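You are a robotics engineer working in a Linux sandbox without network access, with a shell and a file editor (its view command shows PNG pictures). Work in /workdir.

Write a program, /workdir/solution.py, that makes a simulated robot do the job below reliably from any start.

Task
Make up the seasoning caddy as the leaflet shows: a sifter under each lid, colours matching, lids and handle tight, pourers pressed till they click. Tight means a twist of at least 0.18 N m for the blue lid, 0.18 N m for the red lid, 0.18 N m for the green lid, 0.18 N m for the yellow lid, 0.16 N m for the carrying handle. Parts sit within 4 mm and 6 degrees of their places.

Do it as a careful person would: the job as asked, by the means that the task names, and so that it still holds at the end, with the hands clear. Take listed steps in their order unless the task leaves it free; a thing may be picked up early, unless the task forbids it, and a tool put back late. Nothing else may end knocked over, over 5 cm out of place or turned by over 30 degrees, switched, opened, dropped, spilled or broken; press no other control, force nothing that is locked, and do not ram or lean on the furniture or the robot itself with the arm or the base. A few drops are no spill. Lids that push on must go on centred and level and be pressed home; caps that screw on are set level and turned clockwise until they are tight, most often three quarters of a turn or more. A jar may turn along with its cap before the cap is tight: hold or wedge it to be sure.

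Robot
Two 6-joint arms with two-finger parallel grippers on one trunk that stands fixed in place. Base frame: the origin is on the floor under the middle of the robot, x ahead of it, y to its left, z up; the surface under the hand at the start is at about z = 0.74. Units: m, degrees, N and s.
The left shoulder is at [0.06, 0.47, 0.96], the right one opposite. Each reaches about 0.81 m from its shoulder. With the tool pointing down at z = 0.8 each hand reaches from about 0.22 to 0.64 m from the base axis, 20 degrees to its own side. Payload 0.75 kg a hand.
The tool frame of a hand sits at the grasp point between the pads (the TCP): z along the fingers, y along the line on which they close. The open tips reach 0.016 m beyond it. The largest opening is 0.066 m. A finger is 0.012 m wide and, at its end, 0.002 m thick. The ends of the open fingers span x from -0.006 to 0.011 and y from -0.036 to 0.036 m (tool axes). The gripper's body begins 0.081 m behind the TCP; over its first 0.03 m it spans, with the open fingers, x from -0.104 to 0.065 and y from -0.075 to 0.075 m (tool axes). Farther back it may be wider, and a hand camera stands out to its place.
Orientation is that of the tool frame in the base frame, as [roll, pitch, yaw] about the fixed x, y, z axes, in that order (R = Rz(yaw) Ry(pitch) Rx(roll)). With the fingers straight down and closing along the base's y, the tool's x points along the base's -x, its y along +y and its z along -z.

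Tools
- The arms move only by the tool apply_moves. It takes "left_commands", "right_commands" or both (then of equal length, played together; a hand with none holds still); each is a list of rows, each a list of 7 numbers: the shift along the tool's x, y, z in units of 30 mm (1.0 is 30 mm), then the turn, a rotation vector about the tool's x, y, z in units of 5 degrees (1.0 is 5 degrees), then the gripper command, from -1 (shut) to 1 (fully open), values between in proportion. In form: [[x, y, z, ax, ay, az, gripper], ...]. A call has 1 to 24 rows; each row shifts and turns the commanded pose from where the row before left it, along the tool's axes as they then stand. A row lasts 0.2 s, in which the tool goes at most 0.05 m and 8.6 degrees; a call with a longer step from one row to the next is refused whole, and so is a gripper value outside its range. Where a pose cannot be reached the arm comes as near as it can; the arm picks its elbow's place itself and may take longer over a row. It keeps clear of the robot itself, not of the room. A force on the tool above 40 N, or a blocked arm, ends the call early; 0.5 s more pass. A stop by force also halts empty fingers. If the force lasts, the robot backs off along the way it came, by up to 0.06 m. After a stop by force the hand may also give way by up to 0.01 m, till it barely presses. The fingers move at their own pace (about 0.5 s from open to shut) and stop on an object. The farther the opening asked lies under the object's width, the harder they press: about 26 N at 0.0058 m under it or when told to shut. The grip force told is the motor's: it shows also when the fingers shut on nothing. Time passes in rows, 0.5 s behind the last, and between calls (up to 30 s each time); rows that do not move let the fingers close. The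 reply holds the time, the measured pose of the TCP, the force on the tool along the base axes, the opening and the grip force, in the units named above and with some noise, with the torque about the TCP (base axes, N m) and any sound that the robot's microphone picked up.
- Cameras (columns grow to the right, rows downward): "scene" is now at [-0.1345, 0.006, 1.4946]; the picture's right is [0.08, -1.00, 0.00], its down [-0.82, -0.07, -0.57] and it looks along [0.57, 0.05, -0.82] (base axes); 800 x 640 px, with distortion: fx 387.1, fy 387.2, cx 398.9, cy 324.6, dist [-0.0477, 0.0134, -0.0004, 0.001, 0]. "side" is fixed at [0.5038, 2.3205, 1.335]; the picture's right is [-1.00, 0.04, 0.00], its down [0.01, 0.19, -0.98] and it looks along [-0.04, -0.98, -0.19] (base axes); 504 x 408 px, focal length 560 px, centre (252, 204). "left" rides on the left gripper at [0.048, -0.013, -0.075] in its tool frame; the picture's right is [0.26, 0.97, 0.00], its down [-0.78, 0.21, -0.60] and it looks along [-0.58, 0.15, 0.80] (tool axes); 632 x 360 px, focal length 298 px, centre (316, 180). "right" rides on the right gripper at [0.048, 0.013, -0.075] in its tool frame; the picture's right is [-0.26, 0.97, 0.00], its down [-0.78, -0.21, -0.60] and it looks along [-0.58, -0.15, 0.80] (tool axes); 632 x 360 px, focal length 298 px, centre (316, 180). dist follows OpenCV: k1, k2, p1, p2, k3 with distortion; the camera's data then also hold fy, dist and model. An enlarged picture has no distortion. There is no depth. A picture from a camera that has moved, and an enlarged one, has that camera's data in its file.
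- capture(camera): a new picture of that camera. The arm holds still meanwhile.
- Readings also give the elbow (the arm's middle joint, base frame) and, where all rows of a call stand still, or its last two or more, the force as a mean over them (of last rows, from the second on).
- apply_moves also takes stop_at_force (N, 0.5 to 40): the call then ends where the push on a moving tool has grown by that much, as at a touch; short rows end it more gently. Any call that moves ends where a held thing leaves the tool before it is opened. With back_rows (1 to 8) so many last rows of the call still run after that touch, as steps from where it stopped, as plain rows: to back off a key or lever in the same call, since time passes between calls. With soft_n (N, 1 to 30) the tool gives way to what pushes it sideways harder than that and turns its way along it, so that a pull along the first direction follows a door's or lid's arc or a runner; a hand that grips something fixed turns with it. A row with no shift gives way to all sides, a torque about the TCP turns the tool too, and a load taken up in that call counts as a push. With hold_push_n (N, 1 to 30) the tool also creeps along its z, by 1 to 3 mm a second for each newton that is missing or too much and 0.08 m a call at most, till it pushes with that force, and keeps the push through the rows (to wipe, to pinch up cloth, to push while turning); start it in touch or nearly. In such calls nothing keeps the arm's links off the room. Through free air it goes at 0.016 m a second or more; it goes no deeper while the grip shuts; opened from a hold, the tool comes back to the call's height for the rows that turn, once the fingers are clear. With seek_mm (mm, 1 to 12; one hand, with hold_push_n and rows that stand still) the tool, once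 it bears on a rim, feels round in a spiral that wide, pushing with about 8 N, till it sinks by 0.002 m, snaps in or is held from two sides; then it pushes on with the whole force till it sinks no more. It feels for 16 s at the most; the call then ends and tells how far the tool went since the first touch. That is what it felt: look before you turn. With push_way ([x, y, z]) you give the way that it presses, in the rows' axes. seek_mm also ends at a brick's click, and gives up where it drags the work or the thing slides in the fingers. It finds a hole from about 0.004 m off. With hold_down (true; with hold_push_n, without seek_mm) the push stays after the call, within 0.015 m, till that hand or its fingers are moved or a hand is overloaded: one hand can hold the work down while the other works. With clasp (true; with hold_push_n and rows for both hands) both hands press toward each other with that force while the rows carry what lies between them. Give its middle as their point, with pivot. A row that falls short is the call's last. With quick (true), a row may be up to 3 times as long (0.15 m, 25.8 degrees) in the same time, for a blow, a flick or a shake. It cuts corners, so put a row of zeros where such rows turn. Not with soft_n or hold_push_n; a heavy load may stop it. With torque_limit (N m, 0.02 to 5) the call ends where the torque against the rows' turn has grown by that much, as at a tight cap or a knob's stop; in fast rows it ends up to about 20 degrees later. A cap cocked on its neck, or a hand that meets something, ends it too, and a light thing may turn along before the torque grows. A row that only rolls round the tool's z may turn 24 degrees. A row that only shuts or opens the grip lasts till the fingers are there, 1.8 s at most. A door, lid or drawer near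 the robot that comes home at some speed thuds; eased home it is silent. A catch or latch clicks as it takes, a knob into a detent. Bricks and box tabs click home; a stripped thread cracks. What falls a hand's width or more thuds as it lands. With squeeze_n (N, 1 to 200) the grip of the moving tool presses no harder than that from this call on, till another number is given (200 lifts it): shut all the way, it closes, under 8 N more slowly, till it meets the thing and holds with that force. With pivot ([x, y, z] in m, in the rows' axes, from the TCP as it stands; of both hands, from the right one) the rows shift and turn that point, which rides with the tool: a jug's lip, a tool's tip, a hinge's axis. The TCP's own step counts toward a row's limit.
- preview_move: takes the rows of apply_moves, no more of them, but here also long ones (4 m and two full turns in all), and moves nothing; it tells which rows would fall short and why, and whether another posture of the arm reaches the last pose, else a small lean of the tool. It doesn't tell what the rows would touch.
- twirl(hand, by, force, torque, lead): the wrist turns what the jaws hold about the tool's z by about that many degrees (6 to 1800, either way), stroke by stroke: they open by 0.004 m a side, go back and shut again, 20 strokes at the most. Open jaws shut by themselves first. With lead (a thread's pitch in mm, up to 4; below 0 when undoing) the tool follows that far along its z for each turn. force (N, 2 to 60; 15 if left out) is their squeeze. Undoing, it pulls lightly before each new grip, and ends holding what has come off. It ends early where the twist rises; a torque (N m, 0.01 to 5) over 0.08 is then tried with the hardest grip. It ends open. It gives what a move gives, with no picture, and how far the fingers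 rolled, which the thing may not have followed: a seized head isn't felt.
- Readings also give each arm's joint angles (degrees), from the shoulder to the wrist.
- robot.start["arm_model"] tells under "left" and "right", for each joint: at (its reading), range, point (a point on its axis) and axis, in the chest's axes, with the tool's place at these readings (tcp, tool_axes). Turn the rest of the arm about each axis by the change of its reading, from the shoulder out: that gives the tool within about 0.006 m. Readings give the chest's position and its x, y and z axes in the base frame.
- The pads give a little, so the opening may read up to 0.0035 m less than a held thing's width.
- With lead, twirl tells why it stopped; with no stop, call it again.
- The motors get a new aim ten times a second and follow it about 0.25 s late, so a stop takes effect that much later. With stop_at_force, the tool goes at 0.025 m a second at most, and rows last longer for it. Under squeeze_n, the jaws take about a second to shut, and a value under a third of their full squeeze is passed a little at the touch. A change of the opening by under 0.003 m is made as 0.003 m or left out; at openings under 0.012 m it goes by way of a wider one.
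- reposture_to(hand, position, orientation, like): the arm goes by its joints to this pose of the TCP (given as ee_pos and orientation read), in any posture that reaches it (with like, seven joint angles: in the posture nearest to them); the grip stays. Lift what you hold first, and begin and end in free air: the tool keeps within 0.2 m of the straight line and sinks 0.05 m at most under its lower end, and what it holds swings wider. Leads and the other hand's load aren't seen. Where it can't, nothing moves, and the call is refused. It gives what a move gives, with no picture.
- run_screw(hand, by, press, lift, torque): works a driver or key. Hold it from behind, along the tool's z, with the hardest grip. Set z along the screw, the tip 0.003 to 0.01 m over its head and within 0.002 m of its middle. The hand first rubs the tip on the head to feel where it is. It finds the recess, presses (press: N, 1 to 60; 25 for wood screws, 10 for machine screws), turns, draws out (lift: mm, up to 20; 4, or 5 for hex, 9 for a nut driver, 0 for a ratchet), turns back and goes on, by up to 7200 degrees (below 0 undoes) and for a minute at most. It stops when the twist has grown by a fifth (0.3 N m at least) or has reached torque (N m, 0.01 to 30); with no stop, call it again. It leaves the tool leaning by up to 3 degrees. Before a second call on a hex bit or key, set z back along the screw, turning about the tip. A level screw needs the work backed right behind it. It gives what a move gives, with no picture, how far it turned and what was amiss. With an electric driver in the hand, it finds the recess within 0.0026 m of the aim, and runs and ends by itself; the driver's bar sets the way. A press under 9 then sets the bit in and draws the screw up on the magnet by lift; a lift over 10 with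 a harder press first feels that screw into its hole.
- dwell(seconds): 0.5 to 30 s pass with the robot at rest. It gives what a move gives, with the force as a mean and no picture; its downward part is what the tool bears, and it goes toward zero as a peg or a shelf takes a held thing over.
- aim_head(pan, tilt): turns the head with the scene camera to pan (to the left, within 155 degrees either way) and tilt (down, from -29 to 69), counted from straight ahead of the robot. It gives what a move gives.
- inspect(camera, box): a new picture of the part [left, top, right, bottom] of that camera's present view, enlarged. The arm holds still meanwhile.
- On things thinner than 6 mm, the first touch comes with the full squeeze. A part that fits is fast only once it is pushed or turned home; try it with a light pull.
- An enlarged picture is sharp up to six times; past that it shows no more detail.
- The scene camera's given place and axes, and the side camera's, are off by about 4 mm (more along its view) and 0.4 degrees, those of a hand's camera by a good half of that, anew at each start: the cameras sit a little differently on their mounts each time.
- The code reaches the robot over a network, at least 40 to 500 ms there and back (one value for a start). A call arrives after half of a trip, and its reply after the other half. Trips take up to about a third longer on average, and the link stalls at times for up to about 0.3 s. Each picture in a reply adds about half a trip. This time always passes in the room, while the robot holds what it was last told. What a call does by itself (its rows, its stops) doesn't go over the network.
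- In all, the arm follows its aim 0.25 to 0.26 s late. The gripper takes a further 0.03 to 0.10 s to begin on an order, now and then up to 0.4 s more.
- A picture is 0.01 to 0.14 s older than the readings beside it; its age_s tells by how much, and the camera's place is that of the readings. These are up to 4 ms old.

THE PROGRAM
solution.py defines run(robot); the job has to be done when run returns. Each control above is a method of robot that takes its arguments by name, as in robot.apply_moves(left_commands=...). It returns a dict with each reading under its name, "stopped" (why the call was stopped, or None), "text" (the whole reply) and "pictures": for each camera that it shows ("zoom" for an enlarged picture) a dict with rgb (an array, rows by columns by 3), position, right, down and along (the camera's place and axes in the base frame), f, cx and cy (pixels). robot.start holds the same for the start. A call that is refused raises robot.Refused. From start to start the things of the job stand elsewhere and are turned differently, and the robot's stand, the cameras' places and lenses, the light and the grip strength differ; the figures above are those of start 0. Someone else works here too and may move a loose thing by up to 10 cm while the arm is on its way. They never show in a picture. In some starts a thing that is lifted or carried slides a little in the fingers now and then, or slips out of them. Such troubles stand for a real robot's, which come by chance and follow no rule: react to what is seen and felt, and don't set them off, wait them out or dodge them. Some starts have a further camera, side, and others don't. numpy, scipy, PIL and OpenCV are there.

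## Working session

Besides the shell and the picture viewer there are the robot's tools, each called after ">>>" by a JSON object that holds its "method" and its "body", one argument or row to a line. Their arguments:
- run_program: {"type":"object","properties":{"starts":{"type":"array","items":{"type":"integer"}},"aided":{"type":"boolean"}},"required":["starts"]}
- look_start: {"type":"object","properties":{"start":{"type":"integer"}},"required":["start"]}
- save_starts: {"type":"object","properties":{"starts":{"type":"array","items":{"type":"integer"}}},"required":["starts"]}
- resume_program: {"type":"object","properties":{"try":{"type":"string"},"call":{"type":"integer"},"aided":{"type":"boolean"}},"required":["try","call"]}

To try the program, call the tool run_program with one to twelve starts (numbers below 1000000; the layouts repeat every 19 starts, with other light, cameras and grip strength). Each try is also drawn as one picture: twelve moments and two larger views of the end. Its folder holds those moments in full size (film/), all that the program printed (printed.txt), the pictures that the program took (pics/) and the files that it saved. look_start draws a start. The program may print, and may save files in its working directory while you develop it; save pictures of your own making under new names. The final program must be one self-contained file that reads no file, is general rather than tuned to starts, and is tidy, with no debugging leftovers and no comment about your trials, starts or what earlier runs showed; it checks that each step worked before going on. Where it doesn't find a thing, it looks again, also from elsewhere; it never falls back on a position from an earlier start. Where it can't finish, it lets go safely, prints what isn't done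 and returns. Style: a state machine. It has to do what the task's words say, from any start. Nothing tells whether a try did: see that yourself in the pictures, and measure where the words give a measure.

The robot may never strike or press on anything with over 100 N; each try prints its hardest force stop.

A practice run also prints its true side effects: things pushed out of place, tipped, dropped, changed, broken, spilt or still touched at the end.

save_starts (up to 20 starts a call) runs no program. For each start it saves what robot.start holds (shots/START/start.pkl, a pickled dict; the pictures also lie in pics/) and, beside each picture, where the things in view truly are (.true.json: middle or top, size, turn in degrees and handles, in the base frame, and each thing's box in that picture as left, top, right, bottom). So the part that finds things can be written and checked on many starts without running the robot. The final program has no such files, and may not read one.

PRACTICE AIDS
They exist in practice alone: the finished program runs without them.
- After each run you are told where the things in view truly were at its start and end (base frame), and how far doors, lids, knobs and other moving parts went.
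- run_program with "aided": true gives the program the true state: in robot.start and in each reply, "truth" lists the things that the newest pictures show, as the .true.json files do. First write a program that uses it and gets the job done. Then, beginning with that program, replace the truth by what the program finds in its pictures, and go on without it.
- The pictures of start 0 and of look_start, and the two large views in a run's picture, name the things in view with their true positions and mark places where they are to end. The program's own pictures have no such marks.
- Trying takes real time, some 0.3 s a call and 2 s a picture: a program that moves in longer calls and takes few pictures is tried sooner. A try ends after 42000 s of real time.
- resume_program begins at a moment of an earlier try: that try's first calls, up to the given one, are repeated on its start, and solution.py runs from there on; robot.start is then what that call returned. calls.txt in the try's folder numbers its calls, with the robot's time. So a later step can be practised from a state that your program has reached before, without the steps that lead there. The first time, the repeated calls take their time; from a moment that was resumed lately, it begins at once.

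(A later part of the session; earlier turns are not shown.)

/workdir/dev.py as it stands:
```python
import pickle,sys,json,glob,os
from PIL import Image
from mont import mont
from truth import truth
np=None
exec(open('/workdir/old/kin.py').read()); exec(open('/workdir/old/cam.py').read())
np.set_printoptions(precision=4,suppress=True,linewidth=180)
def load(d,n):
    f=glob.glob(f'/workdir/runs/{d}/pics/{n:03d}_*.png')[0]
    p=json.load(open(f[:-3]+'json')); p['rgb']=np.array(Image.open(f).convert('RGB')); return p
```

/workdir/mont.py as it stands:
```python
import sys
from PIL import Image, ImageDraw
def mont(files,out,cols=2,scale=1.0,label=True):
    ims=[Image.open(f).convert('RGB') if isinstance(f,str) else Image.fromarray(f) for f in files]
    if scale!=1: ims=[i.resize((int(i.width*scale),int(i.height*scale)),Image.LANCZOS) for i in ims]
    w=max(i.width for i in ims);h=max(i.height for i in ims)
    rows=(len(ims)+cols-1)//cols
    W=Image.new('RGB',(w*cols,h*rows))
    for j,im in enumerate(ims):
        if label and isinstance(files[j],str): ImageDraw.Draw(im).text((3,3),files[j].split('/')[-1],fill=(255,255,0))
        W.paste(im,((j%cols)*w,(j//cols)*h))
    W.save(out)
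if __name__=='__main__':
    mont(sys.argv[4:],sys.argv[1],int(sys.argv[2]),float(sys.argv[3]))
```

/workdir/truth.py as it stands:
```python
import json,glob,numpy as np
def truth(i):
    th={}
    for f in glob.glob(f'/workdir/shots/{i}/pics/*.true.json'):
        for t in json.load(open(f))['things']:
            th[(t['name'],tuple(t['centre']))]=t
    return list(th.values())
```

```bash
cd /workdir && cat src/45_parts.py exp/dev.py exp/e22.py build.py
```

```text
# ---------------------------------------------------------------- parts

def profile(*corners):
    """The outline of a turned piece from its foot up, given as (radius, height) in mm."""
    return 0.001 * np.array(corners, float).T


# The room that each kind of part takes up.
BULK = {
    "jar": profile((23, 0), (23, 52), (18.5, 56), (18.5, 70)),
    "cruet": profile((22.2, 0), (22.2, 72), (12, 90), (12, 104)),
    "holder": profile((15, 0), (15, 61)),
    "sifter": profile((18.7, 0), (18.7, 10)),
    "lid": profile((23.3, 0), (23.3, 22.6)),
    "pourer": profile((6.8, 0), (6.8, 10.2), (12.9, 10.3), (12.9, 20), (3.5, 23), (2.3, 40.5)),
    "handle": profile((7, 0), (7, 119.9), (9, 120), (17, 126), (17, 144), (13, 148)),
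    "sleeve": profile((11.5, 0), (11.5, 23)),
    "stud": profile((11, 0), (11, 2), (4, 2.1), (4, 17)),
}
# The pieces of it that a camera makes out, with their colour (None: the part's own).
LOOKS = {
    "jar": [(None, profile((23, 19.4), (23, 45.2)))],
    "cruet": [(None, profile((22.2, 23.3), (22.2, 50.5)))],
    "holder": [("steel", profile((14.7, 0), (14.7, 57))), ("steel", profile((12.9, 60.5), (0, 60.5))),
               ("black", profile((2.8, 61), (0, 61)))],
    "sifter": [(None, profile((18.5, 9.8), (0, 9.8)))],
    "lid": [(None, profile((0, 0), (23.3, 0), (23.3, 22.6), (0, 22.6)))],
    "pourer": [(None, profile((0, 0), (6, 0), (6.8, 1.5), (6.8, 10.3), (12.9, 10.3), (12.9, 20), (3.5, 23))),
               ("steel", profile((3.5, 23), (2.3, 40.5), (0, 40.5)))],
    "handle": [(None, profile((9, 120), (17, 126), (17, 144), (13, 148), (0, 148))),
               ("steel", profile((0, 0), (7, 0), (7, 120)))],
}
# The contrast from which a part counts as seen, and from which a held part surely has not slid.
PLAIN, PLAIN_IN_HAND = 0.42, 0.55


class Part(Outlined):
    """A turned part: where the middle of its foot is, and its axis from there to its top."""

    def __init__(self, kind, colour, p=(0, 0, 0), axis=UP):
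        self.kind, self.colour = kind, colour
        self.p, self.axis = np.array(p, float), unit(axis)
        self.radius, self.height = BULK[kind].max(1)

    def __str__(self):
        return self.kind if self.colour in ("steel", "white", "wood") else f"{self.colour} {self.kind}"

    @property
    def middle(self):
        return self.at(self.height / 2)

    @property
    def mark(self):
        """The middle of the piece by which it is best made out."""
        return self.at(LOOKS[self.kind][0][1][1].mean())

    @property
    def upright(self):
        return self.axis[2] > 0.7

    def at(self, height):
        return self.p + height * self.axis

    def posed(self, p, axis=UP, height=0.0):
        """The same part with this axis, and with the point at this height on it at p."""
        return Part(self.kind, self.colour, p - height * unit(axis), axis)

    def shifted(self, shift):
        return self.posed(self.p + shift, self.axis)

    def turned(self, R, height):
        """The same part turned about the point at this height on its axis."""
        return self.posed(self.at(height), R @ self.axis, height)

    def into(self, p, R):
        """The same part in the frame at p with the axes R."""
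        return self.posed((self.p - p) @ R, self.axis @ R)

    def out_of(self, p, R):
        """The same part, which is given in the frame at p with the axes R, in the base frame."""
        return self.posed(p + R @ self.p, R @ self.axis)

    def holds(self, points, shape, margin=0.0):
        """Whether points lie within a profile of the part, grown by a margin."""
        d = points - self.p
        z = d @ self.axis
        r = np.sqrt(np.maximum(np.sum(d * d, -1) - z * z, 0))
        return (r < np.interp(z, shape[1], shape[0]) + margin) & (z > shape[1, 0] - margin) & (z < shape[1, -1] + margin)

    def rings(self, step=1.0, count=16):
        """Rings of points on its surface, at each corner of its bulk and at most a step apart."""
        radii, heights = BULK[self.kind]
        z = np.union1d(heights, np.arange(0, self.height, step))
        ring = heading(np.arange(count) * 2 * np.pi / count) @ between(UP, self.axis).T
        return self.p + z[:, None, None] * self.axis + np.interp(z, heights, radii)[:, None, None] * ring

    def hide_in(self, view, grow=3):
        rings = self.rings()
        for pair in zip(rings, rings[1:]):
            view.hide(np.vstack(pair), grow)

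    def edges(self, eye):
        sight = eye - self.p
        height = sight @ self.axis
        u = unit(sight - height * self.axis)
        v, away = np.cross(self.axis, u), max(sight @ u, 1e-6)
        groups = []
        for colour, shape in LOOKS[self.kind]:
            rows = []
            r, z = shape
            dr, dz = unit(np.diff(shape).T).T
            for k in np.nonzero(r)[0]:
                angles = np.linspace(0, 2 * np.pi, int(12 + 1700 * r[k]), endpoint=False)
                out = np.outer(np.cos(angles), u) + np.outer(np.sin(angles), v)
                # A rim shows as an outline where just one of the faces that meet there faces the eye.
                below, above = ((dz[j] * (away * np.cos(angles) - r[k]) - dr[j] * (height - z[k])) / norm(sight)
                                if 0 <= j < len(dr) else -np.ones_like(angles) for j in (k - 1, k))
                for j, way, shown in ((k - 1, -1, (below > 0.15) & (above < 0)), (k, 1, (above > 0.15) & (below < 0))):
                    rows += [(self.at(z[k]) + r[k] * o, way * (dr[j] * o + dz[j] * self.axis), np.cross(self.axis, o))
                             for o in out[shown]]
            for k in np.nonzero(dz > 0.1)[0]:
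                slope = dr[k] / dz[k]
                c = (r[k] + slope * (height - z[k])) / away
                for o in [c * u + side * np.sqrt(1 - c * c) * v for side in (1, -1)] if abs(c) < 1 else []:
                    rows += [(self.at(z[k] + h) + (r[k] + slope * h) * o, -o, dr[k] * o + dz[k] * self.axis)
                             for h in np.arange(0.001, z[k + 1] - z[k], 0.0025 * norm(sight) / away)]
            if not rows:
                continue
            points, inward, along = np.array(rows).transpose(1, 0, 2)
            shown = np.ones(len(points), bool)
            if self.kind in ("pourer", "handle"):
                to_eye = unit(eye - points)
                outward = unit(np.cross(to_eye, along))
                outward *= -np.sign(np.sum(outward * inward, 1))[:, None]
                run = np.arange(-0.04, 0.04, 0.001)
                rays = (points + 0.0008 * outward)[:, None] + to_eye[:, None] * run[:, None]
                shown = ~np.any(self.holds(rays, shape) | self.holds(rays, BULK[self.kind]) & (run > 0), 1)
            if shown.any():
                groups.append((points[shown], inward[shown], along[shown], colour or self.colour))
        return groups


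def width_at(part, height):
    return 2 * np.interp(height, *BULK[part.kind][::-1])


def fit_part(views, part, shift, lean, reaches=(0.003, 0.002, 0.001, 0.001)):
    """Fits a part's pose to its edges in some views.

    The columns of shift and lean span how far its middle is expected to be off and turned.
    Returns the part as fitted, and the share of its edges in sight that fit.
    """
    first, x = part, np.zeros(6)

    def moved(x):
        return first.posed(first.middle + shift @ x[:3], rot(lean @ x[3:]) @ first.axis, first.height / 2)

    for reach in reaches:
        sizes = [max(2.0, reach * view.scale(first.middle)) for view in views]
        traces = [part.trace(view, size) for view, size in zip(views, sizes)]

        def residual(x):
            now = moved(x)
            turn = between(part.axis, now.axis)
            return np.concatenate([misfit(view, now.p + (t[0] - part.p) @ turn.T, *t[1:3]) * min(1.0, 3 / size)
                                   for view, t, size in zip(views, traces, sizes)]), x
        x = gauss_newton(residual, x, 2, 0.6)[0]
        fitting = np.sum(np.abs(residual(x)[0]) < 1.2)
        part = moved(x)
    return part, fitting / max(sum(t[3] for t in traces), 25)


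def resting_poses(part, point, yaws):
    """Ways in which a part may rest with its thickest place over a point of the floor."""
    if part.kind == "pourer":
        return [part.posed(point + part.radius * UP, heading(yaw), 0.015) for yaw in yaws]
    if part.kind == "handle":
        return [part.posed(point + part.radius * UP, heading(yaw) + 0.04 * UP, 0.135) for yaw in yaws]
    return [part.posed(point)]


def fit_resting(views, part, reaches=(0.003, 0.002, 0.001, 0.001)):
    """Fits the pose of a part that is known to rest on a floor."""
    if part.kind in ("pourer", "handle"):
        lean = np.stack([5 * DEG * UP, 3 * DEG * np.cross(part.axis, UP), 0 * UP], 1)
        return fit_part(views, part, np.diag([0.004, 0.004, 0.001]), lean, reaches)
    return fit_part(views, part, np.diag([0.004, 0.004, 0.0003]), np.zeros((3, 3)), reaches)


def find_resting(view, part, floor):
    """The best match in a view for a part that rests on one of these floor points, and its contrast."""
    centre = floor.mean(0)
    shifts = floor - centre
    yaws = np.arange(0, 360, 6 if part.kind == "handle" else 20) * DEG
    poses = resting_poses(part, centre, yaws)
    scores = np.zeros((len(poses), len(shifts)))
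    colour = blur(likeness(view.rgb, part.colour) * (1 - view.hidden), 0.002 * view.scale(centre))
    for k, pose in enumerate(poses):
        points, inward = pose.edges(view.p)[0][:2]
        likely = sample(colour, view.project((points + 0.003 * inward)[::6] + shifts[:, None])).mean(1) > 0.2
        if likely.any():
            scores[k, likely] = pose.contrast(view, shifts[likely], 0.0025, 3)
    best = (None, 0.0)
    for _ in range(6):
        k, j = np.unravel_index(scores.argmax(), scores.shape)
        if scores[k, j] <= 0.6 * best[1]:
            break
        near = resting_poses(part, floor[j], yaws[k] + (yaws[1] - yaws[0]) * np.array([-0.5, 0, 0.5]))
        found = fit_resting([view], search(view, near, 0.003, 0.0015)[0])[0]
        score = found.plainness(view)
        best = max(best, (found, score), key=lambda match: match[1])
        alike = np.abs(wrap(yaws[:len(poses)] - yaws[k])) < 25 * DEG
        scores[np.ix_(alike, norm(shifts - shifts[j]) < 0.008)] = 0
    return best
import pickle, time, sys, types, os, glob
from PIL import Image
np.set_printoptions(precision=2,suppress=True,linewidth=200)
class Proxy:
    def __init__(s,robot): s.attach(robot); s.n=0; s.start=dict(robot.start); s.t=0
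    def attach(s,robot): s.__dict__['robot']=robot; s.Refused=robot.Refused
    def __getstate__(s): return dict(n=s.n,t=s.t,start={k:v for k,v in s.start.items() if k!='pictures'})
    def __setstate__(s,d): s.__dict__.update(d)
    def __getattr__(s,name):
        f=getattr(s.__dict__['robot'],name)
        def call(**k):
            s.n+=1; r=f(**k); s.last=r; s.t=r.get('t',s.t)
            odd=[l for l in r['text'].split('\n') if l and not l.startswith(('left','right','t:','chest','head','truth','mean'))] if name in('apply_moves','dwell') else []
            if odd: log('TEXT',str(odd)[:300])
            return r
        return call
def _register():
    m=types.ModuleType(__name__); m.__dict__.update(globals()); sys.modules[__name__]=m
_LOG=open('dev.log','a') if 'runs' in os.getcwd() else sys.stdout
JOB=[None]
def log(*a): print('[%d %.0fs]'%(JOB[0].robot.n,JOB[0].robot.t) if JOB[0] else '',*a,file=_LOG,flush=True)
def checkpoint(job,name=''):
    _register(); keep=[h.sightings for h in job.hands]
    for h in job.hands: h.sightings=[]
    pickle.dump(job,open(f'ck_{job.robot.n}.pkl','wb')); log('checkpoint',name)
    for h,k in zip(job.hands,keep): h.sightings=k
def restore(robot,run,n):
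    _register(); job=pickle.load(open(glob.glob(f'/workdir/runs/{run}*/ck_{n}.pkl')[0],'rb')); job.robot.attach(robot); JOB[0]=job; return job
def dump(name,obj):
    _register(); pickle.dump(obj,open(name+'.pkl','wb'))
def truth_now(job,*names):
    T=job.robot.capture(camera='scene').get('truth') or []
    for t in T:
        if any(n in t['name'] for n in names): log('   truth',t['name'],t['centre'],t['yaw'],t['tilt'])
def shot(tag,v,*parts):
    im=np.ascontiguousarray(np.clip(v.rgb*(1-.35*v.hidden[...,None]),0,255).astype(np.uint8))
    for p in parts:
        for g in p.edges(v.p):
            for u in v.project(g[0]):
                if np.all(np.abs(u)<5000): cv2.circle(im,(int(round(u[0])),int(round(u[1]))),1,(255,0,255),-1)
    cv2.putText(im,'%d %s'%(JOB[0].robot.n,tag),(5,20),0,.6,(255,255,0),2)
    Image.fromarray(im).save('v_%04d_%s.jpg'%(JOB[0].robot.n,tag),quality=88)
def _wrap(owner,name,after):
    f=owner[name] if isinstance(owner,dict) else getattr(owner,name)
    def g(*a,**k):
        before=after(None,*a,pre=True)
        try: r=f(*a,**k)
        except Trouble as e: after(e,*a,pre=before); raise
        after(r,*a,pre=before); return r
    g.__name__=name
    if isinstance(owner,dict): owner[name]=g
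    else: setattr(owner,name,g)
def _see_load(r,h,v,pre):
    if pre is True: return h.held
    log('  load',h.held,'shift',(h.held.p-pre.p)*1e3,'axis',(h.held.axis-pre.axis)/DEG,'plain %.2f'%h.carried().plainness(v),'w %.1f'%(h.width*1e3),r or ''); shot('load',v,h.carried())
def _refind(r,w,v,part,reach,pre):
    if pre is True: return 0
    if v.size[0]==632:
        log('  refind',part,*((((r.middle-part.middle)*1e3),'turn %.0f'%(angle_between(r.axis,part.axis)/DEG),'plain %.2f'%r.plainness(v.without(w.before(r,v.p)))) if r else ('NONE',))); shot('refind',v,r or part)
    elif r is None: log('  scene lost',part,part.p)
def _follow(r,w,v,*a,pre):
    if pre is True: return w.caddy
    d=(w.caddy.state-pre.state)*[1e3,1e3,1/DEG]
    if not r or np.abs(d).max()>1 or v.size[0]!=632: log('  caddy','hand' if v.size[0]==632 else 'scene',r,d,w.caddy.state*[1e3,1e3,1/DEG])
    if not r: shot('nocaddy',v.without([*w.parts(),*(a[0] if a else [])]),w.caddy)
def _seated(r,job,v,part,*a,pre):
    if pre is True: return 0
    ok=isinstance(r,Part); log('  seated',part,*(((r.p-part.p)*1e3,r.axis[:2]/DEG,'plain %.2f'%r.plainness(v.without(job.world.before(r,v.p)))) if ok else (r,))); shot('seated',v,r if ok else part)
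def _move(r,h,p,*a,pre):
    if pre is True: return 0
    if VERBOSE: log('    move',h.name,'err',(h.pose()[0]-p)*1e3,'F',h.force,('foot z %.1f'%((h.carried().p[2]-TOP+WELL_DEPTH)*1e3)) if h.held else '')
VERBOSE=True
_wrap(Hand,'see_load',_see_load); _wrap(globals(),'refind',_refind); _wrap(globals(),'follow_caddy',_follow); _wrap(Job,'see_seated',_seated); _wrap(Hand,'move',_move)
def drive(job,state,until=lambda job,state:False):
    while state and not until(job,state):
        name=state.__name__
        if name in('fetch','place','screw','press','tighten','hand_over','slide','recover'): checkpoint(job,name+' '+job.doing())
        t0=time.process_time()
        try: state=state()
        except (Trouble,job.robot.Refused) as trouble:
            log('TROUBLE',name,job.doing(),trouble); print(f'{job.doing()}: {trouble}'); job.failures[len(job.steps)]+=1; state=job.recover
    return state
def begin(robot):
    job=Job(Proxy(robot)); JOB[0]=job; return job
def only(job,*keys): job.steps=[(p,s) for p,s in ASSEMBLY if (p.kind,s) in keys or p.kind in keys]
_follow0=Arm.follow
def _follow_logged(self,qs,force=(0,0,0),torque=(0,0,0),free=True,**k):
    q0,aim0,play=self.q.copy(),self.aim.copy(),self.play.copy()
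    r=_follow0(self,qs,force,torque,free,**k)
    if 'runs' in os.getcwd():
        with open('follow.pkl','ab') as f: pickle.dump(dict(n=self.robot.n,hand=self.name,q0=q0,aim0=aim0,play=play,qs=np.array(qs),q=self.q,aim=self.aim,free=free,force=force,held=self.held and self.held.kind,F=self.force,T=self.torque,stop=r),f)
    return r
Arm.follow=_follow_logged
def run(robot):
    job=restore(robot,'030_start7',150); w=job.world
    part=w.seat(Part('pourer','black'),'black',.0965); w.fit(part,'black')
    st=plan_pick(job.hands,Relief(w,job.stack('black')),part,PRESS)[0]; h=st.hand; log(h.name,st.grasp,st.cost)
    v=job.hover(st._replace(opening=.03),part.mark,.04); job.see_caddy(h,v)
    part=job.see_seated(v,part,'black'); w.fit(part,'black')
    p=grasp_point(part,st.grasp,st.R)
    job.travel(h,h.solve(p+.04*UP,st.R,st.q),.014)
    h.move(p+.02*UP,st.R); h.move(p+.004*UP,st.R,step=.008); shot('above',h.look(),part)
    q=h.solve(p,st.R,st.q)
    for F in (0,5,9,13,17,21,25,28,31):
        r=h.follow([q],force=(0,0,-F),free=False); log(F,(h.pose()[0]-p)*1e3,h.force,h.width,r)
        if r: break
    shot('pressed',h.look(),part)
    h.move(p+.01*UP,st.R,free=False); h.rise(.03); v=job.hover(st._replace(opening=.03),part.mark,.04); part=job.see_seated(v,part,'black'); log(part.p[2]-.752)
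    checkpoint(job,'end')
import sys,glob
src=''.join(open(f).read() for f in sorted(glob.glob('/workdir/src/*.py')))
for f in sys.argv[1:]: src+='\n\n'+open(f).read()
open('/workdir/solution.py','w').write(src.rstrip()+'\n')
compile(src,'solution.py','exec')
```

```bash
cd /workdir; ls exp runs; cat vs.py; sed -n 1,60p dv.py
```

```text
exp:
base.py
dev.py
e1.py
e10.py
e11.py
e12.py
e13.py
e14.py
e15.py
e16.py
e2.py
e20.py
e21.py
e22.py
e3.py
e4.py
e5.py
e6.py
e7.py
e8.py
e9.py
prim.py

runs:
002_start0
003_start0
004_start0
004_start13
004_start8
005_start13
006_start16
007_start14
007_start15
007_start3
007_start5
007_start7
007_start9
008_start0
009_start0
010_start0
011_start0
012_start0
013_start0
014_start0
015_start0
016_start0
017_start0
018_start0
019_start0
020_start0
021_start0
022_start0
023_start0
024_start0
025_start0
026_start19
026_start20
026_start21
026_start22
026_start23
026_start24
026_start25
026_start26
026_start27
026_start28
027_start29
027_start30
027_start31
027_start32
027_start33
027_start34
027_start35
027_start36
027_start37
028_start0
028_start7
029_start7
030_start7
031_start7
# sheet of debug views: python3 vs.py RUNDIR [filter...]
import sys,glob,numpy as np
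from PIL import Image
fs=[f for f in sorted(glob.glob(f'/workdir/runs/{sys.argv[1]}*/v_*.jpg')) if len(sys.argv)<3 or any(k in f.split('/')[-1] for k in sys.argv[2:])]
ims=[np.array(Image.open(f).resize((632,360))) for f in fs[:12]]; print(len(fs))
cols=3 if len(ims)>4 else 2
ims+=[ims[0]*0]*(-len(ims)%cols)
Image.fromarray(np.vstack([np.hstack(ims[k:k+cols]) for k in range(0,len(ims),cols)])).save('/workdir/tmp/a.png')
import pickle,sys,json,glob,os,time
from PIL import Image
from mont import mont
from truth import truth
for _f in sorted(glob.glob('/workdir/src/*.py')): exec(compile(open(_f).read(),_f,'exec'))
np.set_printoptions(precision=4,suppress=True,linewidth=180)
def load(d,n):
    f=glob.glob(f'/workdir/runs/{d}/pics/{n:03d}_*.png')[0]
    p=json.load(open(f[:-3]+'json')); p['rgb']=np.array(Image.open(f).convert('RGB')); return p
class Fake:
    def __init__(s,start): s.start=start
def start(i): return pickle.load(open(f'/workdir/shots/{i}/start.pkl','rb'))
def dots(im,px,col=(255,0,255),r=0):
    for u in np.asarray(px).reshape(-1,2):
        if np.all(np.abs(u)<5000): cv2.circle(im,(int(round(u[0])),int(round(u[1]))),r,col,-1)
    return im

import types
def unpickle(path):
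    m=types.ModuleType('<run_path>'); g=dict(globals())
    for f in ('exp/dev.py',): exec(open('/workdir/'+f).read(),g)
    m.__dict__.update(g); sys.modules['<run_path>']=m
    return pickle.load(open(glob.glob('/workdir/runs/'+path)[0],'rb'))
def sheet(ims,out='tmp/a.png',cols=3):
    h=max(i.shape[0] for i in ims); w=max(i.shape[1] for i in ims)
    ims=[np.pad(np.clip(i,0,255).astype(np.uint8),((0,h-i.shape[0]),(0,w-i.shape[1]),(0,0))) for i in ims]
    ims=ims+[ims[0]*0]*(-len(ims)%cols)
    Image.fromarray(np.vstack([np.hstack(ims[k:k+cols]) for k in range(0,len(ims),cols)])).save(out)
def img(v,k=1): return np.ascontiguousarray(np.clip(v.rgb*k,0,255).astype(np.uint8))
def plane(v,o,u,w,ur,wr,mm=4,k=1,grid=10):
    """resample view on the plane o+a*u+b*w (mm ranges), with a grid"""
    a=np.arange(ur[0],ur[1],1/mm); b=np.arange(wr[1],wr[0],-1/mm)
    P=o+(a[None,:,None]*u+b[:,None,None]*w)*1e-3
    im=np.ascontiguousarray(np.clip(sample(v.rgb,v.project(P))*k,0,255).astype(np.uint8))
    for x in range(-300,300,grid):
        for y in range(-300,300,grid):
            c=(int(round((x-ur[0])*mm)),int(round((wr[1]-y)*mm))); cv2.circle(im,c,2 if x==0 or y==0 else 1,(255,0,255) if (x%50 and y%50) else (0,255,255),-1)
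    return im
def overlay(v,part,half=None,size=360,reach=3):
    c=v.project(part.at(part.height/2)); half=half or int(v.scale(part.p)*max(.045,part.height*.62)); k=size/(2*half)
    M=np.array([[k,0,size/2-k*c[0]],[0,k,size/2-k*c[1]]]); im=cv2.warpAffine(img(v),M,(size,size),flags=cv2.INTER_CUBIC)
    T=lambda px: px*k+M[:,2]
    for g in part.edges(v.p): dots(im,T(v.project(g[0])),(0,255,255),1)
    dots(im,T(part.trace(v,reach)[1]),(255,0,255),1)
    return im
def survey(i): return pickle.load(open(glob.glob(f'/workdir/runs/02[67]_start{19+i}/log.pkl')[0],'rb'))
def views_of(i,true=False):
    """survey views of layout i, corrected on the caddy"""
    L=survey(i); pic=L['scene']
    v=View(pic,gain=ROOM_GREY/np.median(pic['rgb'].reshape(-1,3),0))
    cad,sc=search_caddy(v,np.array([.47,.07]),0.25,np.arange(0,360,3)*DEG); gain=BAMBOO/cad.colour(v)
    z=View(L['middle'],gain=gain); cad,sh=fit_board(z,cad,(0.008,0.006,0.004,0.002))
    if true:
        t=[t for t in L['truth'] if 'caddy' in t['name']][0]; z0=z; c2=Caddy(*t['centre'][:2],cad.yaw)
        z2,e,sh2=register(z.moved(np.r_[0,0,0,c2.p-cad.p],cad.p),c2); cad=c2
    else: z2,e,sh2=register(z,cad)
    out={}
    for k in ('scene','left','middle','right'):
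        out[k]=w=View(L[k],gain=gain); w.p=z2.p; w.R=z2.R
    return out,cad,L['truth'],sh2
```

```bash
cd /workdir && cat exp/e16.py | head -70; cat runs/025_start0/printed.txt | head -60
```

```text
def run(robot):
    robot=Proxy(robot); log=dict(start={k:v for k,v in robot.start.items() if k!='pictures'})
    hands={h:Hand(robot,h) for h in ('left','right')}
    for a in hands.values(): a.restart(a.rest)
    robot.aim_head(pan=8,tilt=50)
    r=robot.capture(camera='scene'); pic=log['scene']=r['pictures']['scene']; log['truth']=r.get('truth')
    v=View(pic,gain=ROOM_GREY/np.median(pic['rgb'].reshape(-1,3),0))
    cad,sc=search_caddy(v,np.array([.47,.07]),0.25,np.arange(0,360,3)*DEG); y=cad.p[1]
    log['middle']=zoom(robot,v,box((.2,.76),(y-.22,y+.22),(.74,.74),1))
    log['left']=zoom(robot,v,np.vstack([box((.24,.70),(y+.1,y+.54),(.74,.74),1),[[.68,y+.3,.85]]]))
    log['right']=zoom(robot,v,box((.24,.72),(y-.54,y-.1),(.74,.74),1))
    pickle.dump(log,open('log.pkl','wb'))
right [-0.426   1.1227  0.3878] 0.1 3 [-0.7861 -0.6464 53.6955] 0.9803921568627451 50
left [-0.9107 -5.1519 -0.1451] 0.703125 45 [-0.5569 -0.2134 53.3351] 0.7333333333333333 44
b err [-1.7004  1.3811 -1.2812]
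0.0448 (-170.0, [0.448, -0.01], -118.0, 0, -151.0, 0.818)
a err [-0.6006 -1.0172 -1.8603]
0.0459 (-170.0, [0.448, -0.01], -118.0, 0, -151.0, 0.818)
checkpoint 145 both hold
4 Ta [0.09 0.06 0.42] Tb [ 0.02  0.02 -0.1 ] F [ 8.3  9.1 -5.5] q5 30 az 92.4 (-170.0, [0.448, -0.01], -118.0, 0, -152.0, 0.818) rel -34.0  [] 0.0459
8 Ta [0.04 0.01 0.37] Tb [ 0.02  0.02 -0.1 ] F [ 8.   8.6 -5.6] q5 27 az 88.5 (-170.0, [0.448, -0.011], -118.0, 0, -152.0, 0.818) rel -34.0  [] 0.0455
12 Ta [-0.19 -0.17  0.55] Tb [ 0.02  0.02 -0.1 ] F [ 6.2  7.2 -5.1] q5 24 az 84.5 (-170.0, [0.448, -0.011], -118.0, 0, -153.0, 0.818) rel -36.0  [] 0.0451
16 Ta [ 0.03 -0.12  0.58] Tb [ 0.02  0.02 -0.1 ] F [ 7.6  9.4 -6.2] q5 21 az 80.3 (-170.0, [0.448, -0.011], -119.0, 0, -154.0, 0.818) rel -36.0  [] 0.0451
20 Ta [0.02 0.09 0.63] Tb [ 0.02  0.02 -0.1 ] F [ 9.2 10.1 -7. ] q5 19 az 76.3 (-170.0, [0.447, -0.011], -119.0, 1, -155.0, 0.818) rel -36.0  [] 0.0451
24 Ta [-0.02  0.02  0.51] Tb [ 0.02  0.02 -0.1 ] F [ 8.2 11.2 -7.5] q5 17 az 72.5 (-170.0, [0.447, -0.011], -119.0, 1, -156.0, 0.819) rel -37.0  [] 0.0455
28 Ta [-0.02  0.12  0.36] Tb [ 0.02  0.02 -0.1 ] F [ 9.1 11.3 -5.9] q5 15 az 68.2 (-170.0, [0.447, -0.011], -119.0, 1, -157.0, 0.819) rel -39.0  [] 0.0451
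32 Ta [0.08 0.29 0.46] Tb [ 0.02  0.02 -0.1 ] F [ 8.2 12.  -6.9] q5 14 az 64.5 (-170.0, [0.445, -0.012], -120.0, 2, -157.0, 0.819) rel -37.0  [] 0.0448
 [8.2, 12.0, -6.9]
right_ft_torque: [0.08, 0.29, 0.46]
right_grip_width: 0.0448
right_grip_force: 22.4
right_joint angles: [60.5, 31.5, 0.0, 98.8, 6.8, 13.6, -10.1]
right_elbow: [0.1619, -0.2889, 1.1849]
right joints allow a turn about the tool's z of: [180.0, -170.0]
chest position: [-0.0001, 0.0002, 0.96]
chest axes: [[1.0, 0.0, 0.0], [0.0, 1.0, 0.0], [0.0, 0.0, 1.0]]
head pan, tilt: [8.0, 50.1]
(-170.0, [0.445, -0.012], -119.0, 0, -157.0, 0.818)
```

```bash
cd /workdir && cat t8.py; cat src/30_view.py | sed -n 95,225p
```

```text
from dv import *
SL=pickle.load(open('tmp/slid.pkl','rb'))
H={'jar':0,'sifter':.064,'lid':.0536,'cruet':0,'pourer':.0937,'holder':0,'handle':.015}
def d(s): return '%s%d/%.0f'%(s.hand.name[0],round(s.grasp.angle/DEG),s.cost)
def route(w,hand,part,a,b,tgt,others):
    rel=Relief(w,[part]); hand.q=a.q; hand.take(part)
    r=plan_route(hand,rel,hand.solve(a.p+.03*UP,a.R,a.q),hand.solve(b.p+.03*UP,b.R,b.q),width_at(part,a.grasp.height),others); hand.held=None
    return '' if r else '!ROUTE'
for i in map(int,sys.argv[1:]):
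    w,hands=world_of(i); w.caddy=Caddy(*SL[i]); t0=time.time(); line=[]
    for p,site in ASSEMBLY:
        t1=time.time()
        tgt=w.seat(p,site,H[p.kind]+(.006 if p.kind in('lid','pourer') else 0)); opts=[l for l in w.loose if (l.kind,l.colour)==(p.kind,p.colour)]
        if p.kind=='handle':
            part=opts[0]; rel=Relief(w,[part]); picks=plan_pick(hands,rel,part); s='handle '
            tgt=w.seat(p,site,.025)
            t=plan_transfer(hands,rel,part,tgt); s+='direct:'+(d(t[1])+'>'+d(t[2]) if t else '-')
            seen=set()
            for pk in picks:
                if (pk.hand,pk.grasp) in seen: continue
                seen.add((pk.hand,pk.grasp)); other=[h for h in hands if h is not pk.hand][0]
                ho=plan_handover(pk.hand,other,rel,part,pk.grasp,tgt.p)
                s+=' [%s h%d %s]'%(d(pk),pk.grasp.height*1e3,'ho %.1f'%ho[0] if ho else '-')
                if ho or len(seen)>3: break
            w.loose.remove(part); w.fit(p,site,.025); rel=Relief(w,[('handle',site)]); run=plan_stroke(hands,rel,tgt)
            s+=' stroke %s x%d'%(d(run[0]),len(run)) if run else ' !STROKE'
            line.append(s+' %.0fs'%(time.time()-t1)); continue
        best=None
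        for part in opts:
            rel=Relief(w,[part]); t=plan_transfer(hands,rel,part,tgt)
            if t and (best is None or t[0]<best[0][0]): best=(t,part)
        s=p.kind[0]+site[0]+':'
        if best:
            t,part=best; s+=d(t[1])+'>%.0f'%t[2].cost+route(w,t[1].hand,part,t[1],t[2],tgt,None)
        else:
            for part in opts:
                rel=Relief(w,[part]); r=plan_relay(w,hands,rel,part,tgt)
                if r: break
            s+='RELAY %s %.0f'%(d(r[1]),r[0]) if r else '!NONE'
        w.loose.remove(part); w.fit(p,site,H[p.kind])
        if p.kind=='lid':
            rel=Relief(w,[('lid',site),('jar',site),('sifter',site)]); run=plan_stroke(hands,rel,tgt); s+=' S%sx%d'%(d(run[0]),len(run)) if run else ' !STROKE'
            tt=plan_tightening(hands,rel,w.on_caddy('jar',site),w.on_caddy('lid',site)); s+=' T%s,%s=%.0f'%(d(tt[1]),d(tt[2][0]),tt[0]) if tt else ' !TIGHT'
        line.append(s)
    print(i,' '.join(line),'%.0fs'%(time.time()-t0),flush=True)

def level_grid(low, high, z, cell):
    """Points of a level rectangle, x down its rows and y along them."""
    x, y = np.meshgrid(np.arange(low[0], high[0], cell), np.arange(low[1], high[1], cell), indexing="ij")
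    return np.stack([x, y, np.full_like(x, z)], -1)


def edge_normals(view, points, inward, along):
    """Unit steps in the picture across edges that run along `along`, to the side of inward."""
    start = view.project(points)
    normal = unit(view.project(points + 1e-4 * along) - start)[:, ::-1] * [1, -1]
    return normal * np.where(np.sum((view.project(points + 1e-4 * inward) - start) * normal, 1) < 0, -1, 1)[:, None]


def trace(view, points, inward, along, reach, colour):
    """Looks for an edge across each point, within reach pixels.

    The edges run along `along`, and inward points to the side that has this colour.
    Returns the pixels found, the edges' normals, which points found an edge and which were in sight.
    """
    start, normal = view.project(points), edge_normals(view, points, inward, along)
    tangent = normal[:, ::-1] * [1, -1]
    steps = np.arange(-np.ceil(reach) - 3, np.ceil(reach) + 3.01, 0.5)
    grid = start[:, None] + normal[:, None] * steps[:, None]
    colours = sum(sample(view.rgb, grid + k * tangent[:, None]) for k in (-1.5, -0.5, 0.5, 1.5)) / 4
    colours = cv2.GaussianBlur(colours, (7, 1), 1.2, sigmaY=0.01)
    slope = norm(colours[:, 6:-4] - colours[:, 4:-6])
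    steps = steps[5:-5]
    score = slope * np.exp(-0.5 * (steps / reach) ** 2) * outline_rating(colour, colours[:, 10:], colours[:, :-10])
    score[:, [0, -1]] = 0
    score[:, 1:-1] *= (slope[:, 1:-1] >= slope[:, 2:]) & (slope[:, 1:-1] >= slope[:, :-2])
    rows, best = np.arange(len(points)), np.clip(score.argmax(1), 1, len(steps) - 2)
    a, b, c = (slope[rows, best + k] for k in (-1, 0, 1))
    shift = np.clip(0.25 * (a - c) / np.minimum(a - 2 * b + c, -1e-6), -0.25, 0.25)
    found = start + normal * (steps[best] + shift)[:, None]
    seen = view.shows(start) & view.shows(found + 2 * normal) & view.shows(found - 2 * normal)
    return found, normal, seen & (score[rows, best] > 2.5), seen


def misfit(view, points, found, normal):
    """How many pixels each point lies off the edge that was found for it."""
    return np.sum((view.project(points) - found) * normal, 1)


# ---------------------------------------------------------------- colours and outlines

PAINT = {"blue": (55, 95, 170), "red": (180, 55, 50), "green": (65, 135, 80), "yellow": (210, 175, 55),
         "orange": (200, 110, 45), "wood": (160, 125, 75)}
BAMBOO = np.array([165.0, 143.0, 111.0])
ROOM_GREY = np.array([112.0, 115.0, 118.0])


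def likeness(rgb, colour):
    """How much these pixels look like a colour, from 0 to 1."""
    tint, light = chroma(rgb), np.mean(rgb, -1)
    if colour == "bamboo":
        off = (tint - chroma(BAMBOO)) / np.float32([0.035, 0.04])
        return np.exp(-0.5 * np.sum(off * off, -1) ** 1.5)
    if colour in PAINT:
        own = chroma(PAINT[colour])
        along, across = tint @ unit(own), tint @ unit(own[::-1] * [1, -1])
        strength = np.clip((along / norm(own) - 0.3) / 0.3, 0, 1)
        return np.float32(strength * np.exp(-0.5 * (np.arctan2(across, along) / (13 * DEG)) ** 4))
    grey = np.clip((0.1 - norm(tint)) / 0.04, 0, 1)
    return np.float32(grey * np.clip((95 - light) / 30, 0, 1) if colour == "black" else grey)


def outline_rating(colour, inner, outer):
    """How well the colours on both sides of an edge suit the outline of a piece of this colour."""
    own = likeness(inner, colour)
    if colour in PAINT:
        return own * (1.15 - likeness(outer, colour))
    if colour == "white":
        return own * (np.min(inner, -1) > np.min(outer, -1))
    if colour == "black":
        return own * (np.mean(inner, -1) < np.mean(outer, -1))
    if colour == "steel":
        return 0.6 + 0.4 * own
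    if colour == "cream":
        yellower = np.clip((chroma(inner) - chroma(outer))[..., 1] / 0.02, 0, 1)
        return own * (yellower + (np.mean(inner, -1) > np.mean(outer, -1))) / 2
    return own


class Outlined:
    """A thing that is made out by its edges.

    Its edges(eye) lists what an eye sees of them, as (points, way into the piece, way along the edge, colour).
    """

    def trace(self, view, reach):
        """Its edge points that a view shows, with the pixels and normals found, and how many were in sight."""
        results, seen = [(np.zeros((0, 3)), np.zeros((0, 2)), np.zeros((0, 2)))], 0
        for points, inward, along, colour in self.edges(view.p):
            found, normal, good, in_sight = trace(view, points, inward, along, reach, colour)
            results.append((points[good], found[good], normal[good]))
            seen += in_sight.sum()
        return (*(np.concatenate(column) for column in zip(*results)), seen)

    def in_sight(self, view):
        """How many of its edge points lie where a view could show them."""
        return sum(view.shows(view.project(group[0])).sum() for group in self.edges(view.p))

    def plainness(self, view):
        """How plainly a view shows its outline just where it is (0 to 1)."""
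        return self.contrast(view, np.zeros((1, 3)), min(0.0015, 2.5 / view.scale(self.p)))[0]

    def contrast(self, view, shifts, width, stride=1):
        """How plainly a view shows its outline, this wide, with the thing moved by each of these shifts (0 to 1)."""
        total, count = np.zeros(len(shifts)), 0
        for *group, colour in self.edges(view.p):
            points, inward, along = (column[::stride] for column in group)
            pixels = view.project(points + shifts[:, None])
            across = max(1.5, width * view.scale(points[0])) * edge_normals(view, points, inward, along)
            inner, outer = (sample(view.rgb, pixels + way * across) for way in (1, -1))
            plain = np.minimum(norm(inner - outer) / 35, 1) * np.minimum(outline_rating(colour, inner, outer), 1)
            total += np.where(view.shows(pixels), plain, 0.25).sum(1)
            count += len(points)
        return total / max(count, 1)


def search(view, poses, reach, step, stride=1, plane=np.eye(3)):
    """The best match in a view among these poses of a thing, and its contrast.

    Each pose is shifted within reach along the first two axes of plane.
    """
    reach = np.broadcast_to(reach, 2)
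    shifts = level_grid(-reach, reach + 1e-6, 0, step).reshape(-1, 3) @ plane.T
    scores = np.array([pose.contrast(view, shifts, 0.8 * step, stride) for pose in poses])
    k, j = np.unravel_index(scores.argmax(), scores.shape)
    return poses[k].shifted(shifts[j]), scores[k, j]
```

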